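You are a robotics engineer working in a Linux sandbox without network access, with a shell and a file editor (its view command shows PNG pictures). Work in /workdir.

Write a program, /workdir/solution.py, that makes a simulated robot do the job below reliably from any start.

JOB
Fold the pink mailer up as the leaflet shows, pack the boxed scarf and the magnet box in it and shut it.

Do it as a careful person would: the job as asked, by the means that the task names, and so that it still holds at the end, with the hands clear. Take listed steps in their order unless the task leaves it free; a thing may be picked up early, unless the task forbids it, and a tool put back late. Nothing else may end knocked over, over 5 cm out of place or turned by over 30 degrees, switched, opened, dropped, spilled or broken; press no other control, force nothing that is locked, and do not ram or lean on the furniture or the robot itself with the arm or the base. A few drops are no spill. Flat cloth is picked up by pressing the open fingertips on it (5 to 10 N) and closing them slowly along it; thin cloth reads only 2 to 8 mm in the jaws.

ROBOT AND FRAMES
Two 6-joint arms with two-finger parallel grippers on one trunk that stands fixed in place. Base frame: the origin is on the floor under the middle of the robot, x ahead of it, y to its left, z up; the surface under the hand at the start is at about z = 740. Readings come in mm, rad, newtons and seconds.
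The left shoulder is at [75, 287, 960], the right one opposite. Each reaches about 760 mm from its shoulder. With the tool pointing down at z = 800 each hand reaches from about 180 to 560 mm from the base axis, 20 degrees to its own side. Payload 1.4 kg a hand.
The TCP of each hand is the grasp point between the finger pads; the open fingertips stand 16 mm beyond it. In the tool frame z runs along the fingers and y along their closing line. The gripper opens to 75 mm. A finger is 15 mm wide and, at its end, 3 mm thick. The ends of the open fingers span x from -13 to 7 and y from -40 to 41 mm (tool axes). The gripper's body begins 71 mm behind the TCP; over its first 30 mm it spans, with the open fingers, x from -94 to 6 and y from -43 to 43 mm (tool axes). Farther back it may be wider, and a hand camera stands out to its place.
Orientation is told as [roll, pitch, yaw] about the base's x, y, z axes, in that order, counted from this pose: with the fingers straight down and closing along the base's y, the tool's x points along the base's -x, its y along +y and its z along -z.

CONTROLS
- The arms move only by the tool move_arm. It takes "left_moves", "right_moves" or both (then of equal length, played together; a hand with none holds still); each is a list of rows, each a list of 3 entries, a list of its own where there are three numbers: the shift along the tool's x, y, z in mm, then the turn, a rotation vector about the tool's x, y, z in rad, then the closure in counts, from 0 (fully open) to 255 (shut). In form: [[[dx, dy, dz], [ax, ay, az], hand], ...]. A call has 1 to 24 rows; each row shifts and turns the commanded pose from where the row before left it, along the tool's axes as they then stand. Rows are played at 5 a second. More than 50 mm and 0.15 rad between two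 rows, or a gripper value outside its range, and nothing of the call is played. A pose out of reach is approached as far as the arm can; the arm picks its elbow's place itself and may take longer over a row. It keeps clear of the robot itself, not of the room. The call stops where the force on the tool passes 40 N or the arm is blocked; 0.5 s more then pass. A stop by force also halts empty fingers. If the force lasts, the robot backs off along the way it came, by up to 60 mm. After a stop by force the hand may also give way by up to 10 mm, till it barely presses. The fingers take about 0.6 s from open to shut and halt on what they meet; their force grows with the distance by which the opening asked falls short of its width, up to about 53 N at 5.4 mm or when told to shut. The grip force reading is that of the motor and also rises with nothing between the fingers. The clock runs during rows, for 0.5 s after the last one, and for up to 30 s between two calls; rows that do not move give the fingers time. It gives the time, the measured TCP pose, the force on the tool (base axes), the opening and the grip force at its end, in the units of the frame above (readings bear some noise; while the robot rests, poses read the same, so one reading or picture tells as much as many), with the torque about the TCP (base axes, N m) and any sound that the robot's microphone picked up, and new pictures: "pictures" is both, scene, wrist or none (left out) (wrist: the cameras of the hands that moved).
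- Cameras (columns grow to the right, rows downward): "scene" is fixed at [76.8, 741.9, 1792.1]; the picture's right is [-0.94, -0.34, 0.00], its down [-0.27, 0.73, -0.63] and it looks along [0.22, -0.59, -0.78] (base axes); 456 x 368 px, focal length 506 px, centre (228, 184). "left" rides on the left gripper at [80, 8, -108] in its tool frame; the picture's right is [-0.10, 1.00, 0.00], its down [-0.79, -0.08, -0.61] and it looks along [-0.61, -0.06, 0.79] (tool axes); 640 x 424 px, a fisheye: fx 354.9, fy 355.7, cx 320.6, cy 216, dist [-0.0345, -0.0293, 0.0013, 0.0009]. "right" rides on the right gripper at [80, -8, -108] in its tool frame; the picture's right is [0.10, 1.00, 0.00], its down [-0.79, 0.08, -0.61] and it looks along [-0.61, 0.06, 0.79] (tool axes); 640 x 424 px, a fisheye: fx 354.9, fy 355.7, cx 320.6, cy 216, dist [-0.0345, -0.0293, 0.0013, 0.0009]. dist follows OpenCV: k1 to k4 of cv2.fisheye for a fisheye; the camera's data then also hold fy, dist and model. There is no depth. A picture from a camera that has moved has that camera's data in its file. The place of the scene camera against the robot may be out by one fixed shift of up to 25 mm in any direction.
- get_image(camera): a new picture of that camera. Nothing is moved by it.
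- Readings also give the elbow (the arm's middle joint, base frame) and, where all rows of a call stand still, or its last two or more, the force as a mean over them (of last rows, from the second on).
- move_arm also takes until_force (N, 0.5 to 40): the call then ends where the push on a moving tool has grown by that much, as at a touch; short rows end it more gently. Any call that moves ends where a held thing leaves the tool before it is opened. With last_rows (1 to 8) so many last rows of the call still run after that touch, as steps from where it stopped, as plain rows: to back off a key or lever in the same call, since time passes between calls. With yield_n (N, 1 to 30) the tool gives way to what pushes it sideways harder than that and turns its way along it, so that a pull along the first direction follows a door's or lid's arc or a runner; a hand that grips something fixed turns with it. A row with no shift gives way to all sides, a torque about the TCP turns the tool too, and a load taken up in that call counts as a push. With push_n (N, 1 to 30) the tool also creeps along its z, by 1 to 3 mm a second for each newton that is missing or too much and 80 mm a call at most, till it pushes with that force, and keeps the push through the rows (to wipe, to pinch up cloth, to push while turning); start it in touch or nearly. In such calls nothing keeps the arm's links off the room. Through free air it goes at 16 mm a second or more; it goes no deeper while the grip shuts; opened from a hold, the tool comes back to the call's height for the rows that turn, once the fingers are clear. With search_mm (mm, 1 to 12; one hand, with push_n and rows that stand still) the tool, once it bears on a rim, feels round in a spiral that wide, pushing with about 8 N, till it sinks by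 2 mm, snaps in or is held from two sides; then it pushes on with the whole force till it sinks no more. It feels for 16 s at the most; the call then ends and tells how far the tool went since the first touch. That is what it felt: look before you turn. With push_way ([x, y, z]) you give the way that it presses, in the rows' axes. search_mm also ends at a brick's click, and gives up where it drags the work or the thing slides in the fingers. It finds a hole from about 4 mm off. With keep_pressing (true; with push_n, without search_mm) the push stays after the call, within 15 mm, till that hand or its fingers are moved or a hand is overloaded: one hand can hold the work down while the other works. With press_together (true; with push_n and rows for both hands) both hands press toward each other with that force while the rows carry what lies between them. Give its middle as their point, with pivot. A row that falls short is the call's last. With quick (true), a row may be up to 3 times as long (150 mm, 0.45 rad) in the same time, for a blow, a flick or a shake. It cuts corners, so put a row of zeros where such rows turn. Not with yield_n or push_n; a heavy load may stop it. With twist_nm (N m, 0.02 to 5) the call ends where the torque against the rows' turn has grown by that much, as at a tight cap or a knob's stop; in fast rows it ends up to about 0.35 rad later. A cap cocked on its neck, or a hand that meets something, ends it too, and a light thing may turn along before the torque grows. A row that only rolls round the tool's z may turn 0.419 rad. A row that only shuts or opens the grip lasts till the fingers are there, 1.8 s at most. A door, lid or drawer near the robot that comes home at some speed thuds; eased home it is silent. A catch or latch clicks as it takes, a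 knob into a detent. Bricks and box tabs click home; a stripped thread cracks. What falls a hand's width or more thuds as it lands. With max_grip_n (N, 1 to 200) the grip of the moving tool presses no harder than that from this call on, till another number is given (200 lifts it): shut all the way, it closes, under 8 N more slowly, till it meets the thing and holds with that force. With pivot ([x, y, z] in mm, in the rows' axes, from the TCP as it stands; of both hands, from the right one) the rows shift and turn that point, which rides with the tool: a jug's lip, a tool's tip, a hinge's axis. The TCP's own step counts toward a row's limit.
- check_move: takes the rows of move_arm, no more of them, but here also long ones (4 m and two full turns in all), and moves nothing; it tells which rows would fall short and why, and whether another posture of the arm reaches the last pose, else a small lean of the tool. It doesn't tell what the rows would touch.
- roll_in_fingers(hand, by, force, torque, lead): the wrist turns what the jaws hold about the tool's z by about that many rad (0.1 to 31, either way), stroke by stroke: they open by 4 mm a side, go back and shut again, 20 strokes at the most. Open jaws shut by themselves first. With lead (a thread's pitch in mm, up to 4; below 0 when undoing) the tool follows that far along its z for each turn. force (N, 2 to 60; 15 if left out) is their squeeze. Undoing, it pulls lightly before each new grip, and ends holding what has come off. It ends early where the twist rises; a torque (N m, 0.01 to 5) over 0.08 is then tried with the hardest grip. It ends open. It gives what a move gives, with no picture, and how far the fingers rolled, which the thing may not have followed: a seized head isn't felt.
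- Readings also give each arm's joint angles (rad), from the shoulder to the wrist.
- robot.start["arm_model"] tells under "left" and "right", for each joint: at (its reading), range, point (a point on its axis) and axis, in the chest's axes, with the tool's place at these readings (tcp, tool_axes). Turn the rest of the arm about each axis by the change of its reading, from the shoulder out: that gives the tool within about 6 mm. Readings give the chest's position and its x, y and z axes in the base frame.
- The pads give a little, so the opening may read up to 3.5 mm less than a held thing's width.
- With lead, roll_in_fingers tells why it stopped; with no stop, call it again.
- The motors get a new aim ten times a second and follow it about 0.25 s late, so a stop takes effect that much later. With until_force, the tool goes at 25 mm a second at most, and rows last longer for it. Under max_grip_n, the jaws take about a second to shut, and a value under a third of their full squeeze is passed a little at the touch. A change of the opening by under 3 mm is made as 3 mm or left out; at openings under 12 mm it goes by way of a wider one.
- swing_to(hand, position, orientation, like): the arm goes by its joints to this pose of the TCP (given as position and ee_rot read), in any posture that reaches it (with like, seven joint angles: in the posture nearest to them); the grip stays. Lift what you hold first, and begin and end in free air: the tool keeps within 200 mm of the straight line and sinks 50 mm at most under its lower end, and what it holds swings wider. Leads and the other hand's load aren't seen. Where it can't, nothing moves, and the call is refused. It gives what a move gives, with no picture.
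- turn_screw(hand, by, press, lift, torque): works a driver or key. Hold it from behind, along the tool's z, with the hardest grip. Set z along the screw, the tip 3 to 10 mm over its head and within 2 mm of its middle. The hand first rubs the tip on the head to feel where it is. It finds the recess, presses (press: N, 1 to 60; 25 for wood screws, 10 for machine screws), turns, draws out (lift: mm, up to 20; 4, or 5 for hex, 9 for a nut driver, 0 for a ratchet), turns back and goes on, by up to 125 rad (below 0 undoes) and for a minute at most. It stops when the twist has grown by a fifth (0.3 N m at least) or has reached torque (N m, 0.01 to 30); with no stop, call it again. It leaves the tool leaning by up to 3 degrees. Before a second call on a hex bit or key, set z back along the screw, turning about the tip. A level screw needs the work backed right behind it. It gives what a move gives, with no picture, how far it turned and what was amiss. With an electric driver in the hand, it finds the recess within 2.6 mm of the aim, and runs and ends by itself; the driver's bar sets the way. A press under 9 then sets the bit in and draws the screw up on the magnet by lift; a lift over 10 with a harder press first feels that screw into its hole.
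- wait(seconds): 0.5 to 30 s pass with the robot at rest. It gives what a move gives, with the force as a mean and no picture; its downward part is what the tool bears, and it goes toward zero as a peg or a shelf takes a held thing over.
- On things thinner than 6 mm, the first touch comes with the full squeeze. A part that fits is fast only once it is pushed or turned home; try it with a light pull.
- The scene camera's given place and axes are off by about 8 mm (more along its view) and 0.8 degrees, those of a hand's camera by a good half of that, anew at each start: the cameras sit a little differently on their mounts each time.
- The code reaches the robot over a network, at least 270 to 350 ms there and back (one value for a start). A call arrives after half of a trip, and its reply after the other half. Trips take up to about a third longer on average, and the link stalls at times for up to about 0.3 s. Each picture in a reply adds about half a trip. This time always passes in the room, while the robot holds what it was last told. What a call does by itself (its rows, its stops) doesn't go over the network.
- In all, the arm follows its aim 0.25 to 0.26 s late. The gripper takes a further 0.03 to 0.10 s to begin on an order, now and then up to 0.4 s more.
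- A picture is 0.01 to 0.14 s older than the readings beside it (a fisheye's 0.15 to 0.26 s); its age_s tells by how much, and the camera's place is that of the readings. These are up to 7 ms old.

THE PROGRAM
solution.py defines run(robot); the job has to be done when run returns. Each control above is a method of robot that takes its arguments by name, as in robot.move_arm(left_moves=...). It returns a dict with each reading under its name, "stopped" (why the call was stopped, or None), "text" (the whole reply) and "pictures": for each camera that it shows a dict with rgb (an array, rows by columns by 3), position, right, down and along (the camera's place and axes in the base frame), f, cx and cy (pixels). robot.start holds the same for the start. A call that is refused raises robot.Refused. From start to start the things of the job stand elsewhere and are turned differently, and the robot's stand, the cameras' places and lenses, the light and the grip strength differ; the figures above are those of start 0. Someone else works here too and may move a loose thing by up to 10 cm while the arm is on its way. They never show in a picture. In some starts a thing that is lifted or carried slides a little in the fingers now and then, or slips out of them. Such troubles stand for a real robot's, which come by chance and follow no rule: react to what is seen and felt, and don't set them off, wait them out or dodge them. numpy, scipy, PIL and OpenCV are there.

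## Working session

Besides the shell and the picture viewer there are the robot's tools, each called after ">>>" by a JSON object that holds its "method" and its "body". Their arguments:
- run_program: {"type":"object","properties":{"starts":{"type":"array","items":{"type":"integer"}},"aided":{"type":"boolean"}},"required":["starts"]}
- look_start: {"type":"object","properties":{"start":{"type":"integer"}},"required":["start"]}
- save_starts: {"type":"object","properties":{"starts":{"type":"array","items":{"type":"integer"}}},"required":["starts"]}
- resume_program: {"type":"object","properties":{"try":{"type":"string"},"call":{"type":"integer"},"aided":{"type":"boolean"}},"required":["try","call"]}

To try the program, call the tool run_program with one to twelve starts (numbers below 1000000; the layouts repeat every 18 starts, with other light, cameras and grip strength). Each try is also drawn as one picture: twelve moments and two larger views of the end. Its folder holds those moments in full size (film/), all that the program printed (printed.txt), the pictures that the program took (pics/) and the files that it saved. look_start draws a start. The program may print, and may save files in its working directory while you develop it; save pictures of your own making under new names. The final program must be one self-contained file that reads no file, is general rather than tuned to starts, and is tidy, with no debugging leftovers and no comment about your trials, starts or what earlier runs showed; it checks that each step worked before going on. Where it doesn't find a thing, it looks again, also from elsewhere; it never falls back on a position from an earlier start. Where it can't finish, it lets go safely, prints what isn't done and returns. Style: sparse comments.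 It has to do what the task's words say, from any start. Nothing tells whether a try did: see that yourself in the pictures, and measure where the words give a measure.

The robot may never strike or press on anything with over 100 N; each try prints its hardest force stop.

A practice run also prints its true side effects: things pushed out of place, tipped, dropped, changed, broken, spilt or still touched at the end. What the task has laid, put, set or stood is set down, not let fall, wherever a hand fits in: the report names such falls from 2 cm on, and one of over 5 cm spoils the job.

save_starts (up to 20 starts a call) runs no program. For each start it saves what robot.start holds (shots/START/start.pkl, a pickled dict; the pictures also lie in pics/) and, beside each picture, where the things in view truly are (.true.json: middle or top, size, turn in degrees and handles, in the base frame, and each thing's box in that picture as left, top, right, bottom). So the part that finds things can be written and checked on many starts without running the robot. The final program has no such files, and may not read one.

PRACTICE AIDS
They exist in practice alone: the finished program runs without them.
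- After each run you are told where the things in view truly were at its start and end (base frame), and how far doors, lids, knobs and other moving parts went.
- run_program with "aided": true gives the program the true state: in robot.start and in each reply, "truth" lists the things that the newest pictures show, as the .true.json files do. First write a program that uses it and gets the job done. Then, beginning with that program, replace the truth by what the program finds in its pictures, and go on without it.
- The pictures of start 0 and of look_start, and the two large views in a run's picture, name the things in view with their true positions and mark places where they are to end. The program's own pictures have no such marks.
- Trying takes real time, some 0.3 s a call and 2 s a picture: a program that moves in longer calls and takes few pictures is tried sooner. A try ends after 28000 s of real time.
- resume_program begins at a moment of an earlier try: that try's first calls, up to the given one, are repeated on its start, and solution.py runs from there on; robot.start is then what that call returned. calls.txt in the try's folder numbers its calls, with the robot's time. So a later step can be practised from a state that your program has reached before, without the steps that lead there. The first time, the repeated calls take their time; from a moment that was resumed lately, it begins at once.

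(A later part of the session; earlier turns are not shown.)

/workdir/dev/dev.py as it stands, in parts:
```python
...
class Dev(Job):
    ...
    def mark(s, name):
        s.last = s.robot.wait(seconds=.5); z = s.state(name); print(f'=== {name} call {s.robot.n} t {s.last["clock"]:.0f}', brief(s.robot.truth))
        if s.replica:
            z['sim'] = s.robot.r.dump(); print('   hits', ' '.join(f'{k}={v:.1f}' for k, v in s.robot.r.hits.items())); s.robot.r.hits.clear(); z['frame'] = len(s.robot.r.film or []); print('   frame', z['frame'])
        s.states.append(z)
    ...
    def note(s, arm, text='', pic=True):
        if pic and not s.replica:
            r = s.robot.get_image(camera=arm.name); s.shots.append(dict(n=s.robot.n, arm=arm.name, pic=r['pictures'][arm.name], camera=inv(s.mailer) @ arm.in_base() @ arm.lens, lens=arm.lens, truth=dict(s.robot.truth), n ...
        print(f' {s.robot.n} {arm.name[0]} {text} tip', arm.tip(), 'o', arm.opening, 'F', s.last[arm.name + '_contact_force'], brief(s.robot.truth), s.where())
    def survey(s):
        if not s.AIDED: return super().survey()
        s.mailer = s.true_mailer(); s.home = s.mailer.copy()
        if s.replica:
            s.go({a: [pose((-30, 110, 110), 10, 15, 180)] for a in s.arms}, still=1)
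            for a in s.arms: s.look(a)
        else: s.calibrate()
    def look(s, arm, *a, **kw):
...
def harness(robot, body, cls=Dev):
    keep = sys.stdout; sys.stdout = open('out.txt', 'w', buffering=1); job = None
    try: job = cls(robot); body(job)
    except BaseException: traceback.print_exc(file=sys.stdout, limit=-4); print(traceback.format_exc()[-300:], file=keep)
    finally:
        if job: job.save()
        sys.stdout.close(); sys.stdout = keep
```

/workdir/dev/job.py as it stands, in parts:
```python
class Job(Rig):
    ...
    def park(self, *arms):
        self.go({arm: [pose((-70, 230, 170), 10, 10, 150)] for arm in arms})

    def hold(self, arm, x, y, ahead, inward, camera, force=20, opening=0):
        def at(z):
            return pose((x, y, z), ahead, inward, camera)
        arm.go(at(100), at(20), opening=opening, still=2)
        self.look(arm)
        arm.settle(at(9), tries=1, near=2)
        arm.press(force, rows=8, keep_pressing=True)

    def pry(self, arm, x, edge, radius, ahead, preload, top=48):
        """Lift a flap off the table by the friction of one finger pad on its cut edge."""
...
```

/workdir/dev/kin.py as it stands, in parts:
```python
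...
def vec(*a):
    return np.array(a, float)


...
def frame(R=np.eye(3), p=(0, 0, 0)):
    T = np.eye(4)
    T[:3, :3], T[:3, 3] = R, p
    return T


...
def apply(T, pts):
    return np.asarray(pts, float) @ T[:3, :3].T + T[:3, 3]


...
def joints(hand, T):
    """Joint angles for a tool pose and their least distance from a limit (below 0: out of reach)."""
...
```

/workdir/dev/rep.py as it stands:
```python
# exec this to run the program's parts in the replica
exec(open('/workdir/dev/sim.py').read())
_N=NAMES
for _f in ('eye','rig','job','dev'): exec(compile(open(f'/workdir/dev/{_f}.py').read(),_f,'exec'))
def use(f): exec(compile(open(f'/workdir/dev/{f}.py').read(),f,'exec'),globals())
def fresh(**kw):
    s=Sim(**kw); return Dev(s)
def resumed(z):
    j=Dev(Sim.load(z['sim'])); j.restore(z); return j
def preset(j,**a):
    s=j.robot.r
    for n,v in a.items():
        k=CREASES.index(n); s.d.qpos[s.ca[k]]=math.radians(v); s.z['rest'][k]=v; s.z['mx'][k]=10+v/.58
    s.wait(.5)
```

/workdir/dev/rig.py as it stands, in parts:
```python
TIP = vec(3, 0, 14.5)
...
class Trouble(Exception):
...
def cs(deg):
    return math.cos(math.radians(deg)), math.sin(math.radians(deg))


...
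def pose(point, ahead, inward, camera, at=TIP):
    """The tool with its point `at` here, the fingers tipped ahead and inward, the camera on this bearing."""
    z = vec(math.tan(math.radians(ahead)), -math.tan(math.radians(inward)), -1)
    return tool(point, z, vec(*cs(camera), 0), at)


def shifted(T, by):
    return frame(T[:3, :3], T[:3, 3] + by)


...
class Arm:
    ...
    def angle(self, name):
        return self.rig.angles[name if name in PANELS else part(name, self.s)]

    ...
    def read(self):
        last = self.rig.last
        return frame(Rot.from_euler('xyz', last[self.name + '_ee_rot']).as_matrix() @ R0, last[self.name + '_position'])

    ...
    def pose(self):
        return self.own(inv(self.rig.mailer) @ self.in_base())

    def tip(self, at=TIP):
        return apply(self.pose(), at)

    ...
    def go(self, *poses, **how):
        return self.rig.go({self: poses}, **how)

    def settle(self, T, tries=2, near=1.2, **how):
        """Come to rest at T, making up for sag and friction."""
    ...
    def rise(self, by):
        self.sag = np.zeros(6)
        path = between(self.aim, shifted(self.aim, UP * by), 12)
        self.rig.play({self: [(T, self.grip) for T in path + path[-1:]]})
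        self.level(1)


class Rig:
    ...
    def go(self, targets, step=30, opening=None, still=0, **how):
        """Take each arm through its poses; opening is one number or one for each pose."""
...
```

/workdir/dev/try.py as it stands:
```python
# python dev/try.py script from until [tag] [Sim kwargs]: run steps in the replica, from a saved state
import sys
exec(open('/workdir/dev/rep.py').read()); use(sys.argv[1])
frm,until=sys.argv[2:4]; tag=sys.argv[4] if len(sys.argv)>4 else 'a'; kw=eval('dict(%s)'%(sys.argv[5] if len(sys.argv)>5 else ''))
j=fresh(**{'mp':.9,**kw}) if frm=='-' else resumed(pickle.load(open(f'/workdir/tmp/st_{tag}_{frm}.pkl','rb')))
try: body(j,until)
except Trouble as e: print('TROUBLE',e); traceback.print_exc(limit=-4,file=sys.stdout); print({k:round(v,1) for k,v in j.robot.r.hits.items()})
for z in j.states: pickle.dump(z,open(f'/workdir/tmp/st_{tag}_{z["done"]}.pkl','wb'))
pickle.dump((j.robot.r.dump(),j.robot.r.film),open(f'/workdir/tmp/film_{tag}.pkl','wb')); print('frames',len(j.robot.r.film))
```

```bash
cd /workdir && cat dev/eye.py dev/cam.py dev/off.py dev/sheet.py; ls start0/pics runs/013_start1 runs/013_start1/film | head -50
```

```text
NAMES = list(PANELS)
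SLOTS = [vec((17.6 * a, 79.3 * b, 1), (38.9 * a, 79.3 * b, 1), (38.9 * a, 83.5 * b, 1), (17.6 * a, 83.5 * b, 1))
         for a in (1, -1) for b in (1, -1)]


def rim_samples(pitch=4.5):
    """Rows of panel, x, y, outward normal, and the panel across a crease (-1 at a cut edge, -2 at a slot)."""
    rows = []
    loops = [(name, vec(*PANELS[name][3]), 1) for name in NAMES] + [('floor', slot, -1) for slot in SLOTS]
    for name, loop, sense in loops:
        ends = np.roll(loop, -1, 0)
        turn = sense * np.sign((loop[:, 0] * ends[:, 1] - loop[:, 1] * ends[:, 0]).sum())
        near = [n for n in NAMES if name == PANELS[n][0] or n == PANELS[name][0]]
        for a, b in zip(loop, ends):
            d = b[:2] - a[:2]
            out, count = unit([d[1], -d[0]]) * turn, max(1, round(np.linalg.norm(d) / pitch))
            for k in range(count):
                p = a[:2] + d * (k + .5) / count
                across = [NAMES.index(n) for n in near if not a[2] and
                          cv2.pointPolygonTest(np.float32(PANELS[n][3])[:, :2].copy(), tuple(p + out), False) > 0]
                rows.append([NAMES.index(name), *p, *out, across[0] if across else -1 if sense > 0 else -2])
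    return np.array(rows)


def half_planes():
    out = np.tile(vec(0, 0, -1), (len(NAMES), 12, 1))
    for k, name in enumerate(NAMES):
        hull = cv2.convexHull(np.float32(PANELS[name][3])[:, :2].copy())[:, 0].astype(float)
        for i, (a, b) in enumerate(zip(hull, np.roll(hull, -1, 0))):
            n = unit([b[1] - a[1], a[0] - b[0]])
            out[k, i] = *n, -n @ a
    return out


def lineage(name):
    return [] if name == 'floor' else [name] + lineage(PANELS[name][0])


RIM, BOUNDS = rim_samples(), half_planes()
OWNER, ACROSS = RIM[:, 0].astype(int), RIM[:, 5].astype(int)
MOVES = np.array([[c in lineage(n) for c in CREASES] for n in NAMES])


def crossings(eye, points, F):
    """For each panel, how far beyond each point (mm) the sight line meets it; nan where it misses."""
    e = np.einsum('kji,kj->ki', F[:, :3, :3], eye - F[:, :3, 3]) - [0, 0, CARD / 2]
    far = np.linalg.norm(points - eye, axis=1)
    d = ((points - eye) / far[:, None]) @ F[:, :3, :3]
    t = -e[:, None, 2] / (d[..., 2] + 1e-9)
    at = e[:, None, :2] + d[..., :2] * t[..., None]
    inside = (at @ BOUNDS[:, :, :2].transpose(0, 2, 1) + BOUNDS[:, None, :, 2]).max(-1) < 0
    return np.where(inside & (t > 0), t - far, np.nan)


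def strip(img, at, normal, steps):
    P = (at[:, None] + normal[:, None] * steps[:, None]).astype('float32')
    return cv2.remap(img, P[..., 0], P[..., 1], cv2.INTER_LINEAR)


class Sight:
    """Fits the camera's place and the crease angles to the mailer's edges in one picture."""

    def __init__(self, view):
        self.view = view
        rgb = cv2.GaussianBlur(view.rgb.astype('float32'), (0, 0), .7)
        dark = cv2.morphologyEx((view.rgb.max(-1) < 80).astype('uint8'), cv2.MORPH_OPEN, np.ones((7, 7)))
        dark = cv2.dilate(dark, np.ones((7, 7)))
        dark[:3], dark[-3:], dark[:, :3], dark[:, -3:] = 1, 1, 1, 1
        self.layers = np.dstack([rgb[..., 0] - rgb[..., 1], rgb[..., 1], 1 - dark]).astype('float32')

    def outline(self, camera, angles):
        """The rim samples that should show as edges, their places and what lies behind them."""
        F = np.array(list(fold(dict(zip(CREASES, angles))).values()))
        eye, R = camera[:3, 3], F[OWNER, :3, :3]
        height = np.einsum('ki,ki->k', F[:, :3, 2], eye - F[:, :3, 3]) - CARD / 2
        local = np.c_[RIM[:, 1:3], CARD * (height[OWNER] > 0)]
        P = np.einsum('nij,nj->ni', R, local) + F[OWNER, :3, 3]
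        out = np.einsum('nij,nj->ni', R[:, :, :2], RIM[:, 3:5])
        along = np.cross(out, R[:, :, 2])
        ray = P - eye
        far = np.linalg.norm(ray, axis=1)
        side = np.cross(along, ray)
        side *= (np.sign((side * out).sum(1)) / np.linalg.norm(side, axis=1))[:, None]
        keep = (ACROSS < 0) | (height[OWNER] * height[ACROSS] < 0)
        keep &= (abs(height[OWNER]) > .1 * far) & (ray @ camera[:3, 2] > .3 * far)
        i = np.flatnonzero(keep)
        inner = crossings(eye, P[i] - .8 * out[i], F)
        inner[OWNER[i], np.arange(len(i))] = np.nan
        i = i[~(inner < 1).any(0)]
        beyond = crossings(eye, P[i] + 2.5 * side[i], F)
        clear = ~(beyond < -3).any(0)
        bare = np.isnan(beyond).all(0) | (ACROSS[i] == -2)
        faced = (ACROSS[i] == -1) & ((ray[i] * out[i]).sum(1) < -.35 * far[i])
        i, bare, faced = i[clear], bare[clear], faced[clear]
        return i, local[i], along[i], side[i], bare | faced

    def place(self, camera, angles, i, local):
        F = np.array(list(fold(dict(zip(CREASES, angles))).values()))
        P = np.einsum('nij,nj->ni', F[OWNER[i], :3, :3], local) + F[OWNER[i], :3, 3]
        return F, P, self.view.project(apply(inv(camera), P))

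    def match(self, camera, angles, reach):
        i, local, along, side, pink = self.outline(camera, angles)
        _, P, at = self.place(camera, angles, i, local)
        t, s = (self.view.project(apply(inv(camera), P + d)) - at for d in (along, side))
        n = np.c_[-t[:, 1], t[:, 0]] / (np.linalg.norm(t, axis=1)[:, None] + 1e-9)
        n *= np.sign((n * s).sum(1))[:, None]
        steps = np.arange(-reach - 1, reach + 1.01, .5)
        g = strip(self.layers, at, n, steps)
        drop = g[:, :-4] - g[:, 4:]
        edge = np.where(pink[:, None], drop[..., 0] / 14, np.hypot(drop[..., 0], drop[..., 1]) / 9)
        edge *= (g[:, 2:-2, 2] > .9) & (g[:, :-4, 0] > 12)
        k = np.clip((np.sqrt(np.maximum(edge, 0)) * (1 - .4 * (steps[2:-2] / reach) ** 2)).argmax(1), 1, edge.shape[1] - 2)
        lo, mid, hi = (edge[np.arange(len(i)), k + d] for d in (-1, 0, 1))
        off = steps[2:-2][k] + .5 * np.clip((hi - lo) / (2 * (2 * mid - hi - lo) + 1e-6), -.5, .5)
        shown = g[:, len(steps) // 2, 2] > .9
        return i, local, n, at + n * off[:, None], off, (mid > 1) * np.where(pink, 1, .5), shown * np.where(pink, 1, .5)

    def fit(self, camera, angles, loose, spread, reaches):
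        """loose: how far the fingertip may be out (mm); spread: the same for each angle (degrees)."""
        first, guess = camera, angles
        sigma = np.r_[[loose * .004] * 3, [loose] * 3, spread]
        for reach in reaches:
            i, local, n, found, _, weight, _ = self.match(camera, angles, reach)
            for _ in range(3):
                F, P, at = self.place(camera, angles, i, local)
                r = ((at - found) * n).sum(1)
                grad = np.stack([((self.view.project(apply(inv(camera), P + d)) - at) * n).sum(1)
                                 for d in np.eye(3) * .1], 1) * 10
                axes = np.array([F[k + 1, :3, :3] @ [*PANELS[c][2], 0] for k, c in enumerate(CREASES)])
                hinges = np.array([apply(F[k + 1], [*PANELS[c][1], CARD / 2]) for k, c in enumerate(CREASES)])
                bend = np.cross(P, grad) @ axes.T - grad @ np.cross(axes, hinges).T
                J = np.c_[-np.cross(P - camera[:3, 3], grad), -grad, np.radians(bend) * MOVES[OWNER[i]]]
                w = weight / (1 + (r / (reach / 5)) ** 2) / (reach / 2) ** 2
                error = np.r_[rv(camera[:3, :3] @ first[:3, :3].T), camera[:3, 3] - first[:3, 3], angles - guess]
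                H = J.T @ (J * w[:, None]) + np.diag(sigma ** -2)
                x = np.linalg.solve(H, -J.T @ (r * w) - error / sigma ** 2)
                camera, angles = frame(rm(x[:3]) @ camera[:3, :3], camera[:3, 3] + x[3:6]), angles + x[6:]
        i, _, _, _, off, weight, shown = self.match(camera, angles, 3)
        hits = weight * (abs(off) < 1.3)
        return dict(camera=camera, angles=angles, doubt=np.sqrt(np.diag(np.linalg.inv(H)))[6:],
                    hits=np.bincount(OWNER[i], hits, len(NAMES)), shown=np.bincount(OWNER[i], shown, len(NAMES)))


def nominal_lens(s):
    along = unit([-.6088, -.0596 * s, .7911])
    right = unit([-.0975 * s, .9952, 0])
    right = unit(right - along * (right @ along))
    return frame(np.c_[right, np.cross(along, right), along], [80, 7.8 * s + 1, -107.5])


def finger_outline(opening):
    corners = vec((9.1, 21.6, -58), (9.1, 21.4, -52), (9.1, 6, -15.2), (9.1, 1.44, 10.75), (9.1, -.9, 10.75),
                  (-2.9, -.9, 10.75), (-32.8, .15, -25))
    rows = []
    for s in (1, -1):
        V = (corners + [0, opening / 2, 0]) * [1, s, 1]
        for a, b, n in zip(V, V[1:], (3, 14, 10, 1, 4, 14) if opening > 30 else (3, 14, 10, 1)):
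            rows += [np.r_[a + (b - a) * (k + 1) / (n + 1), unit(b - a) * s] for k in range(n)]
    return np.array(rows)


def find_lens(s, shots):
    """The camera's place on the gripper, from the fingers' outline in (picture, opening) pairs."""
    base = nominal_lens(s)

    def lens(x):
        return frame(rm(x[:3] * .002) @ base[:3, :3], base[:3, 3] + x[3:])

    def shown(view, rows, x):
        at = view.project(apply(inv(lens(x)), rows[:, :3]))
        t = view.project(apply(inv(lens(x)), rows[:, :3] + rows[:, 3:])) - at
        n = np.c_[-t[:, 1], t[:, 0]] / np.linalg.norm(t, axis=1)[:, None]
        return at + n * .55, n

    def misfit(x, matches):
        return np.concatenate([((shown(view, rows, x)[0] - found) * n).sum(1) * good
                               for view, rows, found, n, good in matches] + [x * .25])

    x = np.zeros(6)
    for reach in (26, 14, 8, 5, 3):
        matches, steps = [], np.arange(-reach, reach + .01, .25)
        for view, opening in shots:
            rows = finger_outline(opening)
            at, n = shown(view, rows, x)
            g = strip(cv2.GaussianBlur(view.rgb.astype('float32'), (0, 0), .7), at, n, steps)
            rise = g[:, 6:] - g[:, :-6]
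            edge = np.linalg.norm(rise, axis=-1) * (rise.sum(-1) > 0)
            matches.append((view, rows, at + n * steps[3:-3][edge.argmax(1)][:, None], n, edge.max(1) > 20))
        x = least_squares(misfit, x, loss='soft_l1', f_scale=reach / 8, args=(matches,)).x
    return lens(x)


class View:
    """A picture with its lens and its place as the robot reads it."""

    def __init__(self, pic):
        self.rgb = np.asarray(pic['rgb'])
        self.f = vec(pic['f'], pic.get('fy', pic['f']))
        self.c = vec(pic['cx'], pic['cy'])
        self.dist = pic.get('dist') if pic.get('model') == 'fisheye' else None
        u, _, vt = np.linalg.svd(np.c_[pic['right'], pic['down'], pic['along']])
        self.pose = frame(u @ vt, pic['position'])

    def bend(self, t):
        k, u = self.dist, t * t
        return t * (1 + u * (k[0] + u * (k[1] + u * (k[2] + u * k[3]))))

    def project(self, p):
        if self.dist is None:
            return p[..., :2] / np.maximum(p[..., 2:], 1) * self.f + self.c
        r = np.hypot(p[..., 0], p[..., 1]) + 1e-9
        t = np.minimum(np.arctan2(r, p[..., 2]), 1.45)
        return p[..., :2] * (self.bend(t) / r)[..., None] * self.f + self.c

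    def rays(self, px):
        m = (np.asarray(px, float) - self.c) / self.f
        if self.dist is None:
            d = np.concatenate([m, np.ones_like(m[..., :1])], -1)
            return d / np.linalg.norm(d, axis=-1, keepdims=True)
        r = np.hypot(m[..., 0], m[..., 1]) + 1e-9
        grid = np.linspace(0, 1.45, 600)
        t = np.interp(r, self.bend(grid), grid)
        return np.concatenate([m * (np.sin(t) / r)[..., None], np.cos(t)[..., None]], -1)
# offline: load the program's parts without the replica
for _f in ('kin','cam','model','eye','rig','job','dev'): exec(compile(open(f'/workdir/dev/{_f}.py').read(),_f,'exec'))
def shots(run): return pickle.load(open(f'/workdir/runs/{run}/shots.pkl','rb'))
def grid(ims,cols,out='/workdir/tmp/a.png'):
    ims=list(ims)
    while len(ims)%cols and len(ims)>cols: ims.append(ims[0]*0)
    cv2.imwrite(out,np.vstack([np.hstack(ims[i:i+cols]) for i in range(0,len(ims),cols)]))
def label(im,t): im=np.ascontiguousarray(im); cv2.putText(im,str(t),(4,16),0,.55,(0,255,255),2); return im
import sys,cv2,numpy as np,glob,os
def sheet(files,out,cols=3,w=533):
    ims=[]
    for f in files:
        im=cv2.imread(f) if isinstance(f,str) else f
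        im=cv2.resize(im,(w,int(w*424/640)) if im.shape[1]==640 else (int(w*424/640*im.shape[1]/im.shape[0]),int(w*424/640)),interpolation=cv2.INTER_AREA)
        im=np.pad(im,((0,0),(0,max(0,w-im.shape[1])),(0,0)))[:,:w]
        if isinstance(f,str): cv2.putText(im,os.path.basename(f)[:-4],(4,14),0,.5,(0,255,255),1)
        ims.append(im)
    while len(ims)%cols: ims.append(ims[0]*0)
    cv2.imwrite(out,np.vstack([np.hstack(ims[i:i+cols]) for i in range(0,len(ims),cols)]))
if __name__=='__main__':
    sheet(sys.argv[3:],'tmp/a.png',int(sys.argv[1]),int(sys.argv[2]))
runs/013_start1:
calls.txt
film
film.png
out.txt
pics
printed.txt
shots.pkl
solution.py
states.pkl

runs/013_start1/film:
00_0s.png
01_19s.png
02_31s.png
03_49s.png
04_65s.png
05_76s.png
06_95s.png
07_107s.png
08_127s.png
09_151s.png
10_168s.png
11_194s.png

start0/pics:
000_left.json
000_left.png
000_right.json
000_right.png
000_scene.json
000_scene.png
```

View /workdir/start0/pics/000_scene.png

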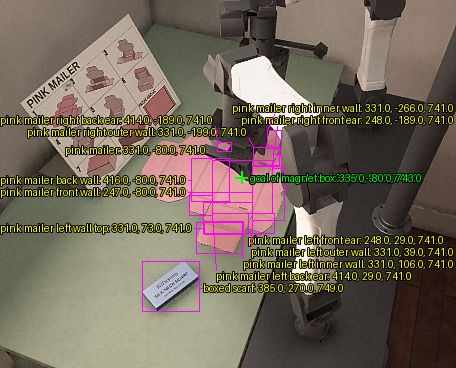

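```bash
cd /workdir && cat > tmp/reach.py <<'E'
exec(open('/workdir/dev/off.py').read())
def wall_point(end, a, r, y, off=3.5):
    c, s = cs(a)
    return vec(end * (54 + r * c + off * s), y, max(r * s - off * c + 1.4, 4))
def sl(M,T): return joints('left',frame(np.eye(3),[*M,740])@T)[1]
for M in [(331,80),(361,80),(400,0),(400,90),(420,0),(420,90),(440,0),(440,90),(481,20)]:
    print(M)
    for a,y in ((0,90),(30,82),(60,75),(90,70),(150,70)):
        print('  back',a,' '.join(f'{ah}:{sl(M,pose(wall_point(1,a,46,y),ah,50,180)):.2f}' for ah in (-20,-10,0,10,20,30)))
E
python tmp/reach.py
```

```text
(331, 80)
  back 0 -20:0.41 -10:0.67 0:0.66 10:0.67 20:0.68 30:0.72
  back 30 -20:0.42 -10:0.67 0:0.66 10:0.67 20:0.69 30:0.73
  back 60 -20:0.47 -10:0.67 0:0.66 10:0.67 20:0.70 30:0.74
  back 90 -20:0.55 -10:0.66 0:0.66 10:0.68 20:0.70 30:0.69
  back 150 -20:0.67 -10:0.66 0:0.66 10:0.68 20:0.66 30:0.51
(361, 80)
  back 0 -20:0.14 -10:0.45 0:0.66 10:0.67 20:0.68 30:0.72
  back 30 -20:0.20 -10:0.52 0:0.66 10:0.67 20:0.69 30:0.73
  back 60 -20:0.34 -10:0.62 0:0.66 10:0.67 20:0.70 30:0.74
  back 90 -20:0.44 -10:0.66 0:0.66 10:0.67 20:0.70 30:0.75
  back 150 -20:0.64 -10:0.66 0:0.66 10:0.68 20:0.70 30:0.64
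(400, 0)
  back 0 -20:-0.19 -10:0.15 0:0.48 10:0.71 20:0.76 30:0.82
  back 30 -20:-0.14 -10:0.20 0:0.53 10:0.71 20:0.76 30:0.84
  back 60 -20:0.02 -10:0.36 0:0.68 10:0.72 20:0.78 30:0.85
  back 90 -20:0.25 -10:0.58 0:0.69 10:0.73 20:0.79 30:0.87
  back 150 -20:0.64 -10:0.66 0:0.69 10:0.74 20:0.80 30:0.82
(400, 90)
  back 0 -20:-0.27 -10:0.05 0:0.37 10:0.66 20:0.68 30:0.71
  back 30 -20:-0.20 -10:0.11 0:0.43 10:0.67 20:0.68 30:0.72
  back 60 -20:-0.03 -10:0.28 0:0.60 10:0.67 20:0.69 30:0.73
  back 90 -20:0.20 -10:0.52 0:0.66 10:0.67 20:0.69 30:0.73
  back 150 -20:0.46 -10:0.67 0:0.66 10:0.67 20:0.69 30:0.73
(420, 0)
  back 0 -20:-0.40 -10:-0.06 0:0.27 10:0.60 20:0.75 30:0.82
  back 30 -20:-0.34 -10:-0.00 0:0.33 10:0.65 20:0.76 30:0.83
  back 60 -20:-0.18 -10:0.16 0:0.48 10:0.72 20:0.77 30:0.84
  back 90 -20:0.04 -10:0.38 0:0.69 10:0.73 20:0.78 30:0.86
  back 150 -20:0.47 -10:0.66 0:0.69 10:0.73 20:0.79 30:0.87
(420, 90)
  back 0 -20:-0.47 -10:-0.15 0:0.17 10:0.50 20:0.68 30:0.71
  back 30 -20:-0.40 -10:-0.09 0:0.23 10:0.56 20:0.68 30:0.72
  back 60 -20:-0.23 -10:0.08 0:0.40 10:0.67 20:0.69 30:0.73
  back 90 -20:0.00 -10:0.32 0:0.63 10:0.67 20:0.69 30:0.73
  back 150 -20:0.37 -10:0.65 0:0.66 10:0.67 20:0.69 30:0.73
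(440, 0)
  back 0 -20:-0.60 -10:-0.26 0:0.07 10:0.40 20:0.72 30:0.81
  back 30 -20:-0.55 -10:-0.21 0:0.12 10:0.45 20:0.76 30:0.83
  back 60 -20:-0.39 -10:-0.05 0:0.28 10:0.60 20:0.77 30:0.84
  back 90 -20:-0.16 -10:0.18 0:0.51 10:0.72 20:0.78 30:0.85
  back 150 -20:0.26 -10:0.60 0:0.69 10:0.73 20:0.79 30:0.87
(440, 90)
  back 0 -20:-0.67 -10:-0.35 0:-0.03 10:0.30 20:0.64 30:0.71
  back 30 -20:-0.60 -10:-0.29 0:0.03 10:0.36 20:0.68 30:0.72
  back 60 -20:-0.43 -10:-0.12 0:0.20 10:0.53 20:0.69 30:0.73
  back 90 -20:-0.20 -10:0.11 0:0.43 10:0.67 20:0.69 30:0.73
  back 150 -20:0.21 -10:0.53 0:0.66 10:0.67 20:0.69 30:0.73
(481, 20)
  back 0 -20:-1.02 -10:-0.68 0:-0.35 10:-0.02 20:0.31 30:0.64
  back 30 -20:-0.96 -10:-0.63 0:-0.30 10:0.03 20:0.36 30:0.69
  back 60 -20:-0.80 -10:-0.47 0:-0.14 10:0.19 20:0.52 30:0.81
  back 90 -20:-0.57 -10:-0.24 0:0.09 10:0.42 20:0.74 30:0.82
  back 150 -20:-0.15 -10:0.19 0:0.52 10:0.71 20:0.76 30:0.82
```

```bash
cd /workdir && cat > dev/x3.py <<'E'

def wall_point(end, a, r, y, off=3.5):
    c, s = cs(a)
    return vec(end * (54 + r * c + off * s), y, max(r * s - off * c + 1.4, 4))
def ear_up(j, w, end):
    name = 'bear' if end > 0 else 'fear'
    for pre in (20, 26, 32):
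        j.pry(w, end * 80, 134.5, 49, 18 if end > 0 else 10, pre)
        if w.angle(name) > 10: return
    raise Trouble('ear')
def back_arc(a, r=46):
    return pose(wall_point(1, a, r, np.interp(a, [10, 30, 70], [84, 82, 70]), np.interp(a, [0, 12, 40, 70], [0, -5, -3, 3.5])), np.interp(a, [10, 80, 170], [20, 0, 0]), np.interp(a, [100, 165], [50, 35]), 180)
def s_survey(j): j.survey()
def s_bear(j):
    w, h = j.left, j.right; j.park(w)
    j.hold(h, 0, 50, 5, 20, 90, force=22)
    ear_up(j, w, 1)
def s_b90(j):
    w, h = j.left, j.right
    T = lambda y, z: pose((100, y, z), 20, 50, 180)
    w.go(T(170, 45), opening=0); w.settle(T(150, 8), 1); j.look(w)
    w.settle(T(130, 6), 1); w.go(T(100, 6), T(92, 7), step=8, still=1); j.note(w, 'in')
    for lo, hi in ((6, 15), (18, 30), (35, 60), (65, 90)):
        w.go(*[back_arc(a) for a in range(lo, hi + 1, 3 if hi < 40 else 5)], still=1); j.note(w, 'to %d' % hi)
    w.go(*[back_arc(a) for a in range(80, 39, -10)], still=1); j.look(w)
    h.rise(50); j.hold(h, 0, 170, 5, 18, 180, force=20); j.look(w)
def s_bover(j):
    w, h = j.left, j.right
    for top in (110, 130, 150, 165):
        w.go(*[back_arc(a) for a in list(range(50, top, 6)) + [top]], still=3); j.note(w, 'top %d' % top)
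        w.go(*[back_arc(a) for a in range(top - 10, 49, -10)], still=1); j.look(w)
    w.go(pose((90, 180, 70), 0, 40, 180), pose((-40, 210, 110), 10, 20, 180)); j.look(w); h.rise(90); j.look(h)
STEPS = [s_survey, s_bear, s_b90, s_bover]
def body(j, until=None):
    names = [f.__name__ for f in STEPS]
    for f in STEPS[names.index(j.done) + 1 if j.done else 0:]:
        f(j); j.mark(f.__name__)
        if f.__name__ == until: break
def run(robot): harness(robot, body)
E
time python dev/try.py x3 - s_bover a "at=(420,20)" 2>&1 | cut -c1-220
```

```text
 2 l look  tip [-41.3 106.5  95.6] moved [-11.1  -4.4 -16.2]  M [420.  20.] -0 tilt 0
 3 r look  tip [-17.7 102.5 137.6] moved [12.7 -9.4 26. ]  M [420.  20.] -0 tilt 0
=== s_survey call 4 t 4 
   hits 
   frame 8
 7 r look  tip [ 0.2 52.  23.3] moved [-0.1  0.7  1.1]  M [420.  20.] -0 tilt 0
 12 l look  tip [ 88.7 106.4  22.9] moved [ 0.5  1.2 -0.1]  M [420.  20.] -0 tilt 0
 17 l pried tip [90.3 82.  42.1] o 75.2 F [-3.6, 8.2, 1.6] bearL50 M [421.  20.] -0 tilt 0
 19 l look  tip [ 87.  113.5  47.4] moved [-0.8 -0.3  0.4] bearL23 M [421.  20.] -0 tilt 0
=== s_bear call 20 t 28 bearL23
   hits r_finger_0:floor=24.9 l_finger_0:table=8.4 l_finger_0:bearL=7.5
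   frame 90
 24 l look  tip [ 99.  149.5   9.4] moved [-1.  -0.4  0.7] bearL23 M [421.  21.] -0 tilt 0
 27 l in tip [99.9 93.8  4.4] o 0 F [11.5, 3.9, -2.5] bearL49 M [421.  21.] -0 tilt 0
 28 l to 15 tip [99.9 90.4  8.3] o 0 F [-3.5, 3.2, -4.7] back6 bearL54 M [421.  21.] -0 tilt 0
 29 l to 30 tip [97.6 90.2 16.4] o 0 F [-4.6, 2.1, -3.9] back17 bearL55 M [421.  21.] -0 tilt 0
 30 l to 60 tip [91.3 88.8 27.9] o 0 F [-7.0, 8.3, -0.9] back35 bearL57 M [422.  20.] -1 tilt 0
 31 l to 90 tip [80.6 87.1 36.6] o 0 F [18.4, 10.2, -0.8] back55 lid-11 bearL66 wingL-18 M [423.  20.] -1 tilt 0
 33 l look  tip [90.  91.  26.6] moved [-4.1  3.8  1.4] back32 bearL57 M [423.  19.] -2 tilt 0
 36 r look  tip [  4.9 156.2  22.9] moved [  6.2 -16.6   0.1] back24 bearL42 M [412.   4.] -0 tilt 1
 40 l look  tip [99.9 97.5 29.9] moved [ 9.8  1.8 -0.8] back24 bearL44 M [412.   4.] -0 tilt 1
=== s_b90 call 41 t 57 back24 bearL45
   hits r_finger_0:floor=27.6 l_finger_0:bearL=9.0 l_finger_1:bearL=7.5 l_finger_0:wingL=2.0 l_finger_2:wingL=4.2 l_finger_1:wingL=2.3 r_finger_0:innerR=24.2
   frame 187
 42 l top 110 tip [42.9 71.1 43.7] o 0 F [12.5, 2.1, -1.3] back29 bearL114 M [411.   5.] 0 tilt 0
 44 l look  tip [79.5 72.9 37.4] moved [-0.6 -1.4  0.7] back11 bearL115 M [413.   5.] -0 tilt 0
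 45 l top 130 tip [26.8 70.7 36.8] o 0 F [11.1, 1.3, -1.6] back23 bearL106 M [413.   6.] -0 tilt 0
 47 l look  tip [40.9 81.8 34.5] moved [-37.4   7.   -0.8] back10 bearL92 M [439.   6.] -9 tilt 0
   ! 48 left hand out of reach row 7
 48 l top 150 tip [15.1 70.  25.1] o 0 F [15.2, -0.6, -1.6] back22 bearL69 M [464.   1.] -18 tilt 0
   ! 49 left hand out of reach row 8
 50 l look  tip [42.3 84.9 33.6] moved [-40.1   9.1  -0.4] back14 bearL57 M [464.   1.] -18 tilt 0
TROUBLE the left arm does not reach [85. 87. 47.]
Traceback (most recent call last):
  File "x3", line 30, in s_bover
  File "rig", line 110, in go
  File "rig", line 154, in go
  File "rig", line 96, in route
Trouble: the left arm does not reach [85. 87. 47.]
{'l_finger_0:bearL': np.float64(8.8), 'r_finger_0:innerR': np.float64(25.7)}
frames 269
real	0m23.580s
user	0m23.628s
sys	0m0.080s
```

```bash
cd /workdir && cat > dev/x3.py <<'E'

def wall_point(end, a, r, y, off=3.5):
    c, s = cs(a)
    return vec(end * (54 + r * c + off * s), y, max(r * s - off * c + 1.4, 5))
def wall_angle(end, p, off=3.5):
    x, z = end * p[0] - 54, p[2] - 1.4
    return math.degrees(math.atan2(z, x) + math.asin(off / max(math.hypot(x, z), 20)))
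def span(a, b, step):
    return np.linspace(a, b, 1 + max(1, math.ceil(abs(b - a) / step)))
def ear_up(j, w, end):
    name = 'bear' if end > 0 else 'fear'
    for pre in (20, 26, 32):
        j.pry(w, end * 80, 134.5, 49, 18 if end > 0 else 5, pre)
        if w.angle(name) > 10: return
    raise Trouble('ear')
def lift(j, w, end):
    ahead = 22 if end > 0 else 0
    T = lambda y, z: pose((end * 100, y, z), ahead, 50, 180)
    w.go(T(170, 45), opening=0); w.settle(T(150, 8), 1); j.look(w)
    w.settle(T(130, 6), 1); w.go(T(100, 6), T(92, 7), step=8, still=1); j.note(w, 'in')
    arc = lambda a: pose(wall_point(end, a, 46, 85, np.interp(a, [0, 12], [0, -5])), ahead, 50, 180)
    w.go(*map(arc, span(6, 36, 3)), still=1); j.note(w, 'lift')
    for a in (44, 52, 60):
        if w.tip()[2] > 27: break
        w.go(arc(a - 4), arc(a), still=1); j.note(w, 'lift %d' % a)
    w.go(pose(wall_point(end, 25, 48, 110), ahead, 50, 180), T(165, 22)); j.look(w)
def wall_arc(end, a):
    if end > 0:
        return pose(wall_point(1, a, 102, np.interp(a, [12, 45], [104, 70])), np.interp(a, [20, 80, 150], [28, 15, 5]), np.interp(a, [100, 160], [50, 35]), 180)
    return pose(wall_point(-1, a, 50, np.interp(a, [8, 45], [80, 66])), np.interp(a, [30, 90, 160], [0, 10, 5]), np.interp(a, [60, 150], [50, 25]), np.interp(a, [20, 80], [180, 135]))
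def enter(j, w, end, a):
    T = wall_arc(end, a)
    w.go(shifted(T, (0, 175 - apply(T, TIP)[1], 12))); w.settle(shifted(T, (0, 145 - apply(T, TIP)[1], 1)), 1); w.go(T, step=12)
def push(j, w, end, start, top):
    w.go(*[wall_arc(end, a) for a in span(start, top, 6)], still=2); j.note(w, 'top %d: %.0f' % (top, wall_angle(end, w.tip())))
    short = top - wall_angle(end, w.tip())
    if short > 2: w.go(wall_arc(end, top + min(short, 15)), still=2); j.note(w, 'top %d: %.0f' % (top, wall_angle(end, w.tip())))
    back = .58 * (top - 10) - 18
    w.go(*[wall_arc(end, a) for a in span(top, back, 10)], still=1)
    return back
def leave(j, w, end, a):
    T = wall_arc(end, a); y = apply(T, TIP)[1]
    w.go(shifted(T, (0, 165 - y, 0)), shifted(T, (0, 185 - y, 60)))
def s_survey(j): j.survey()
def s_bear(j):
    w, h = j.left, j.right; j.park(w)
    j.hold(h, -5, 50, 5, 20, 90, force=22)
    ear_up(j, w, 1)
def s_blift(j): lift(j, j.left, 1)
def s_b90(j):
    w = j.left; enter(j, w, 1, 4); leave(j, w, 1, push(j, w, 1, 4, 80)); j.look(w)
def s_fear(j): ear_up(j, j.left, -1)
def s_flift(j): lift(j, j.left, -1)
def s_f90(j):
    w = j.left; enter(j, w, -1, 6); leave(j, w, -1, push(j, w, -1, 6, 85)); j.look(w)
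def s_side(j):
    h = j.right; h.rise(90); j.hold(h, 0, 170, 5, 18, 180, force=20); j.look(j.left)
def over(j, w, end):
    a = w.angle('back' if end > 0 else 'front') - 18; enter(j, w, end, a)
    for top in (120, 140, 155):
        a = push(j, w, end, a, top); j.look(w)
    leave(j, w, end, a); j.look(w)
def s_bover(j): over(j, j.left, 1)
def s_fover(j): over(j, j.left, -1)
STEPS = [s_survey, s_bear, s_blift, s_b90, s_fear, s_flift, s_f90, s_side, s_bover, s_fover]
def body(j, until=None):
    names = [f.__name__ for f in STEPS]
    for f in STEPS[names.index(j.done) + 1 if j.done else 0:]:
        f(j); j.mark(f.__name__)
        if f.__name__ == until: break
def run(robot): harness(robot, body)
E
time python dev/try.py x3 - s_fover a "at=(420,20)" 2>&1 | cut -c1-220
```

```text
 2 l look  tip [-41.3 106.5  95.6] moved [-11.1  -4.4 -16.2]  M [420.  20.] -0 tilt 0
 3 r look  tip [-17.7 102.5 137.6] moved [12.7 -9.4 26. ]  M [420.  20.] -0 tilt 0
=== s_survey call 4 t 4 
   hits 
   frame 8
 7 r look  tip [-4.8 52.  23.3] moved [-0.   0.7  1.1]  M [420.  20.] -0 tilt 0
 12 l look  tip [ 88.6 106.3  22.9] moved [ 0.4  1.2 -0.1]  M [420.  20.] -0 tilt 0
 17 l pried tip [90.6 81.9 42.2] o 75.2 F [-3.3, 8.0, 1.8] bearL50 M [421.  20.] -0 tilt 0
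 19 l look  tip [ 86.8 113.6  47.3] moved [-0.9 -0.2  0.5] bearL23 M [421.  20.] -0 tilt 0
=== s_bear call 20 t 28 bearL23
   hits r_finger_0:floor=25.5 l_finger_0:table=7.0 l_finger_0:bearL=7.6
   frame 90
 24 l look  tip [ 98.7 149.3   9.6] moved [-1.2 -0.4  0.6] bearL23 M [421.  21.] -0 tilt 0
 26 l in tip [99.  93.5  4. ] o 0 F [11.2, 3.8, -2.6] bearL49 M [421.  21.] -0 tilt 0
 27 l lift tip [91.9 91.7 22.3] o 0 F [11.2, 2.8, -6.0] back25 bearL55 M [421.  21.] -0 tilt 0
 28 l lift 44 tip [88.2 92.3 26.9] o 0 F [11.5, 3.1, -5.8] back33 bearL54 M [421.  21.] -0 tilt 0
 29 l lift 52 tip [83.8 92.6 30.8] o 0 F [11.7, 3.4, -5.7] back41 bearL53 M [421.  21.] -0 tilt 0
 31 l look  tip [102.2 164.7  21.2] moved [ 0.6 -0.2  1.2] back15 bearL26 M [421.  21.] -0 tilt 0
=== s_blift call 32 t 43 back15 bearL26
   hits r_finger_0:floor=27.9 l_finger_1:bearL=3.1 l_finger_0:bearL=5.0
   frame 135
 36 l top 80: 73 tip [85.  79.5 91.4] o 0 F [11.1, 4.9, -2.9] back68 lid5 bearL26 wingL75 M [427.  20.] -3 tilt 0
 37 l top 80: 81 tip [71.3 79.4 93. ] o 0 F [11.4, 5.4, -2.3] back76 lid5 bearL26 wingL77 M [427.  20.] -3 tilt 0
 40 l look  tip [133.9 194.3  90.5] moved [-16.8   9.6  -0.6] back34 bearL26 wingL40 M [427.  20.] -4 tilt 0
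=== s_b90 call 41 t 56 back34 bearL26 wingL40
   hits r_finger_0:floor=27.1 l_finger_1:wingL=7.0 l_finger_0:table=2.4 l_finger_0:wingL=5.9
   frame 178
 43 l look  tip [-71.  105.3  19.2] moved [-0.   0.8  0.1] back34 bearL26 wingL40 M [427.  20.] -4 tilt 0
 47 l pried tip [-72.   80.1  41.3] o 75.2 F [-1.1, 7.6, 1.0] back34 fearL52 bearL26 wingL40 M [427.  20.] -3 tilt 0
 49 l look  tip [-71.3 113.1  46.5] moved [ 0.3 -0.7 -0. ] back34 fearL25 bearL26 wingL40 M [427.  20.] -3 tilt 0
=== s_fear call 50 t 68 back34 fearL25 bearL26 wingL40
   hits r_finger_0:floor=27.9 l_finger_0:table=8.7 l_finger_0:fearL=7.2
   frame 218
 54 l look  tip [-99.6 150.8   8.1] moved [ 0.4  0.7 -0. ] back34 fearL25 bearL26 wingL40 M [427.  20.] -3 tilt 0
 57 l in tip [-100.1   93.3    6.7] o 0 F [8.5, 6.5, -3.2] back34 fearL50 bearL26 wingL40 M [427.  20.] -3 tilt 0
 58 l lift tip [-92.8  90.   24.7] o 0 F [-3.5, 2.9, -6.7] front28 back34 fearL62 bearL26 wingL40 M [427.  20.] -3 tilt 0
 59 l lift 44 tip [-89.2  90.1  28.8] o 0 F [-4.1, 2.6, -6.5] front36 back34 fearL63 bearL26 wingL40 M [427.  20.] -3 tilt 0
 61 l look  tip [-97.1 164.   23.5] moved [ 0.3  1.2 -0.4] front15 back34 fearL31 bearL26 wingL40 M [427.  20.] -3 tilt 0
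=== s_flift call 62 t 83 front15 back34 fearL31 bearL26 wingL40
   hits r_finger_0:floor=27.5 l_finger_0:fearL=7.0 l_finger_1:fearL=1.7
   frame 264
 67 l top 85: 64 tip [-73.7  82.4  33.5] o 0 F [-3.1, 7.6, -10.9] front77 back34 fearL84 bearL26 wingL40 outerR2 M [428.  15.] -1 tilt 2
 68 l top 85: 82 tip [-62.2  84.   36.1] o 0 F [-9.8, 10.9, -4.6] front84 back34 fearL90 bearL26 wingL40 outerR2 M [432.  14.] -2 tilt 2
 71 l look  tip [-89.3 196.5  79. ] moved [10.6 14.7  1. ] front43 back34 fearL46 bearL26 wingL40 M [428.  11.] 1 tilt 0
=== s_f90 call 72 t 98 front43 back34 fearL46 bearL26 wingL40
   hits r_finger_0:floor=30.5 l_finger_1:fearL=6.9 l_finger_0:fearL=18.0
   frame 315
 75 r look  tip [  1.  171.9  23. ] moved [ 2.6 -1.   0.1] front43 back34 fearL46 bearL26 wingL40 M [424.  11.] 0 tilt 0
 79 l look  tip [-85.2 195.8  78.6] moved [ 3.4 -2.  -0.8] front43 back34 fearL46 bearL26 wingL40 M [424.  11.] 0 tilt 0
=== s_side call 80 t 110 front43 back34 fearL46 bearL26 wingL40
   hits r_finger_0:floor=15.5 r_finger_0:innerR=23.2
   frame 357
 85 l top 120: 119 tip [11.  74.5 86.9] o 0 F [11.1, 4.2, 0.2] front43 back117 lid6 fearL46 bearL21 outerL-9 wingL39 bearR-5 outerR3 M [417.  13.] 3 tilt 4
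 87 l look  tip [136.6  62.1  73. ] moved [10.7 -8.1  2.1] front43 back52 fearL46 bearL26 wingL55 M [416.  13.] 3 tilt 1
 88 l top 140: 139 tip [-19.   70.   68.6] o 0 F [8.1, 0.8, 0.5] front43 back133 lid13 fearL46 wingL40 M [410.  13.] 5 tilt 0
 90 l look  tip [117.2  62.2  83.3] moved [ 8.2 -6.9 -0.4] front43 back69 lid2 fearL46 bearL26 wingL40 M [410.  14.] 5 tilt 0
 91 l top 155: 151 tip [-29.5  68.9  51.6] o 0 F [3.9, 4.2, 10.0] front37 back137 lid35 fearL16 wingL28 bearR-5 M [405.  14.] 7 tilt 0
 92 l top 155: 155 tip [-31.8  68.5  45.7] o 0 F [4.0, 4.1, 10.4] front37 back137 lid43 fearL8 wingL23 bearR-5 M [404.  14.] 7 tilt 0
 94 l look  tip [103.4  66.1  92.1] moved [ 7.7 -3.4  0.7] front43 back73 lid20 fearL36 bearL26 wingL40 M [404.  14.] 7 tilt 0
 96 l look  tip [ 99.9 183.4 145.7] moved [-0.2 -1.8 -1.1] front43 back73 lid20 fearL36 bearL26 wingL40 M [404.  14.] 7 tilt 0
=== s_bover call 97 t 143 front43 back73 lid20 fearL36 bearL26 wingL40
   hits r_finger_0:innerR=24.8 l_finger_2:wingL=1.2 l_finger_0:wingL=2.9 l_finger_0:lid=5.7 l_rail:wingL=2.2
   frame 478
 101 l top 120: 118 tip [-38.8  82.   38.1] o 0 F [-8.8, 12.4, 4.4] front63 back73 lid20 fearL88 bearL26 wingL40 outerR2 topR3 M [434.   2.] -3 tilt 5
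 102 l top 120: 122 tip [-36.1  82.   37.2] o 0 F [-9.0, 12.5, 4.2] front64 back73 lid20 fearL89 bearL26 wingL40 outerR2 topR3 M [435.   2.] -3 tilt 5
 104 l look  tip [-101.6   78.1   31.4] moved [-13.9   8.5   0.5] front44 back73 lid20 fearL67 bearL26 wingL40 outerR2 topR2 M [415.   3.] 4 tilt 4
 105 l top 140: 144 tip [-24.9  87.   27. ] o 0 F [-9.2, 11.9, 2.9] front81 back74 lid20 fearL102 bearL26 wingL40 outerR2 M [442.  -8.] -5 tilt 2
 107 l look  tip [-85.6  84.2  34.4] moved [-3.9 10.9 -0.4] front48 back73 lid20 fearL69 bearL26 wingL40 outerR2 topR4 M [419.  -7.] 4 tilt 5
 108 l top 155: 158 tip [-21.1  92.2  18.4] o 0 F [-11.7, 15.5, 8.4] front83 back75 lid20 fearL112 bearL26 wingL40 wingR-2 M [446. -15.] -5 tilt 0
 110 l look  tip [-75.9  85.7  36.2] moved [1.8 7.4 1. ] front52 back74 lid20 fearL74 bearL26 wingL40 outerR2 topR4 M [419. -14.] 5 tilt 6
 112 l look  tip [-75.1 186.9 101.6] moved [2.  0.9 0.8] front43 back73 lid20 fearL59 bearL26 wingL40 M [419. -13.] 5 tilt 0
=== s_fover call 113 t 175 front43 back73 lid20 fearL59 bearL26 wingL40
   hits r_finger_0:innerR=24.8 l_cam:slab=3.3 l_finger_1:fearL=5.3 l_finger_0:fearL=21.8 r_finger_0:topR=25.2 r_rail:wingR=6.7 r_finger_0:outerR=28.2
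   frame 602
frames 602
real	0m47.318s
user	0m46.718s
sys	0m0.186s
```

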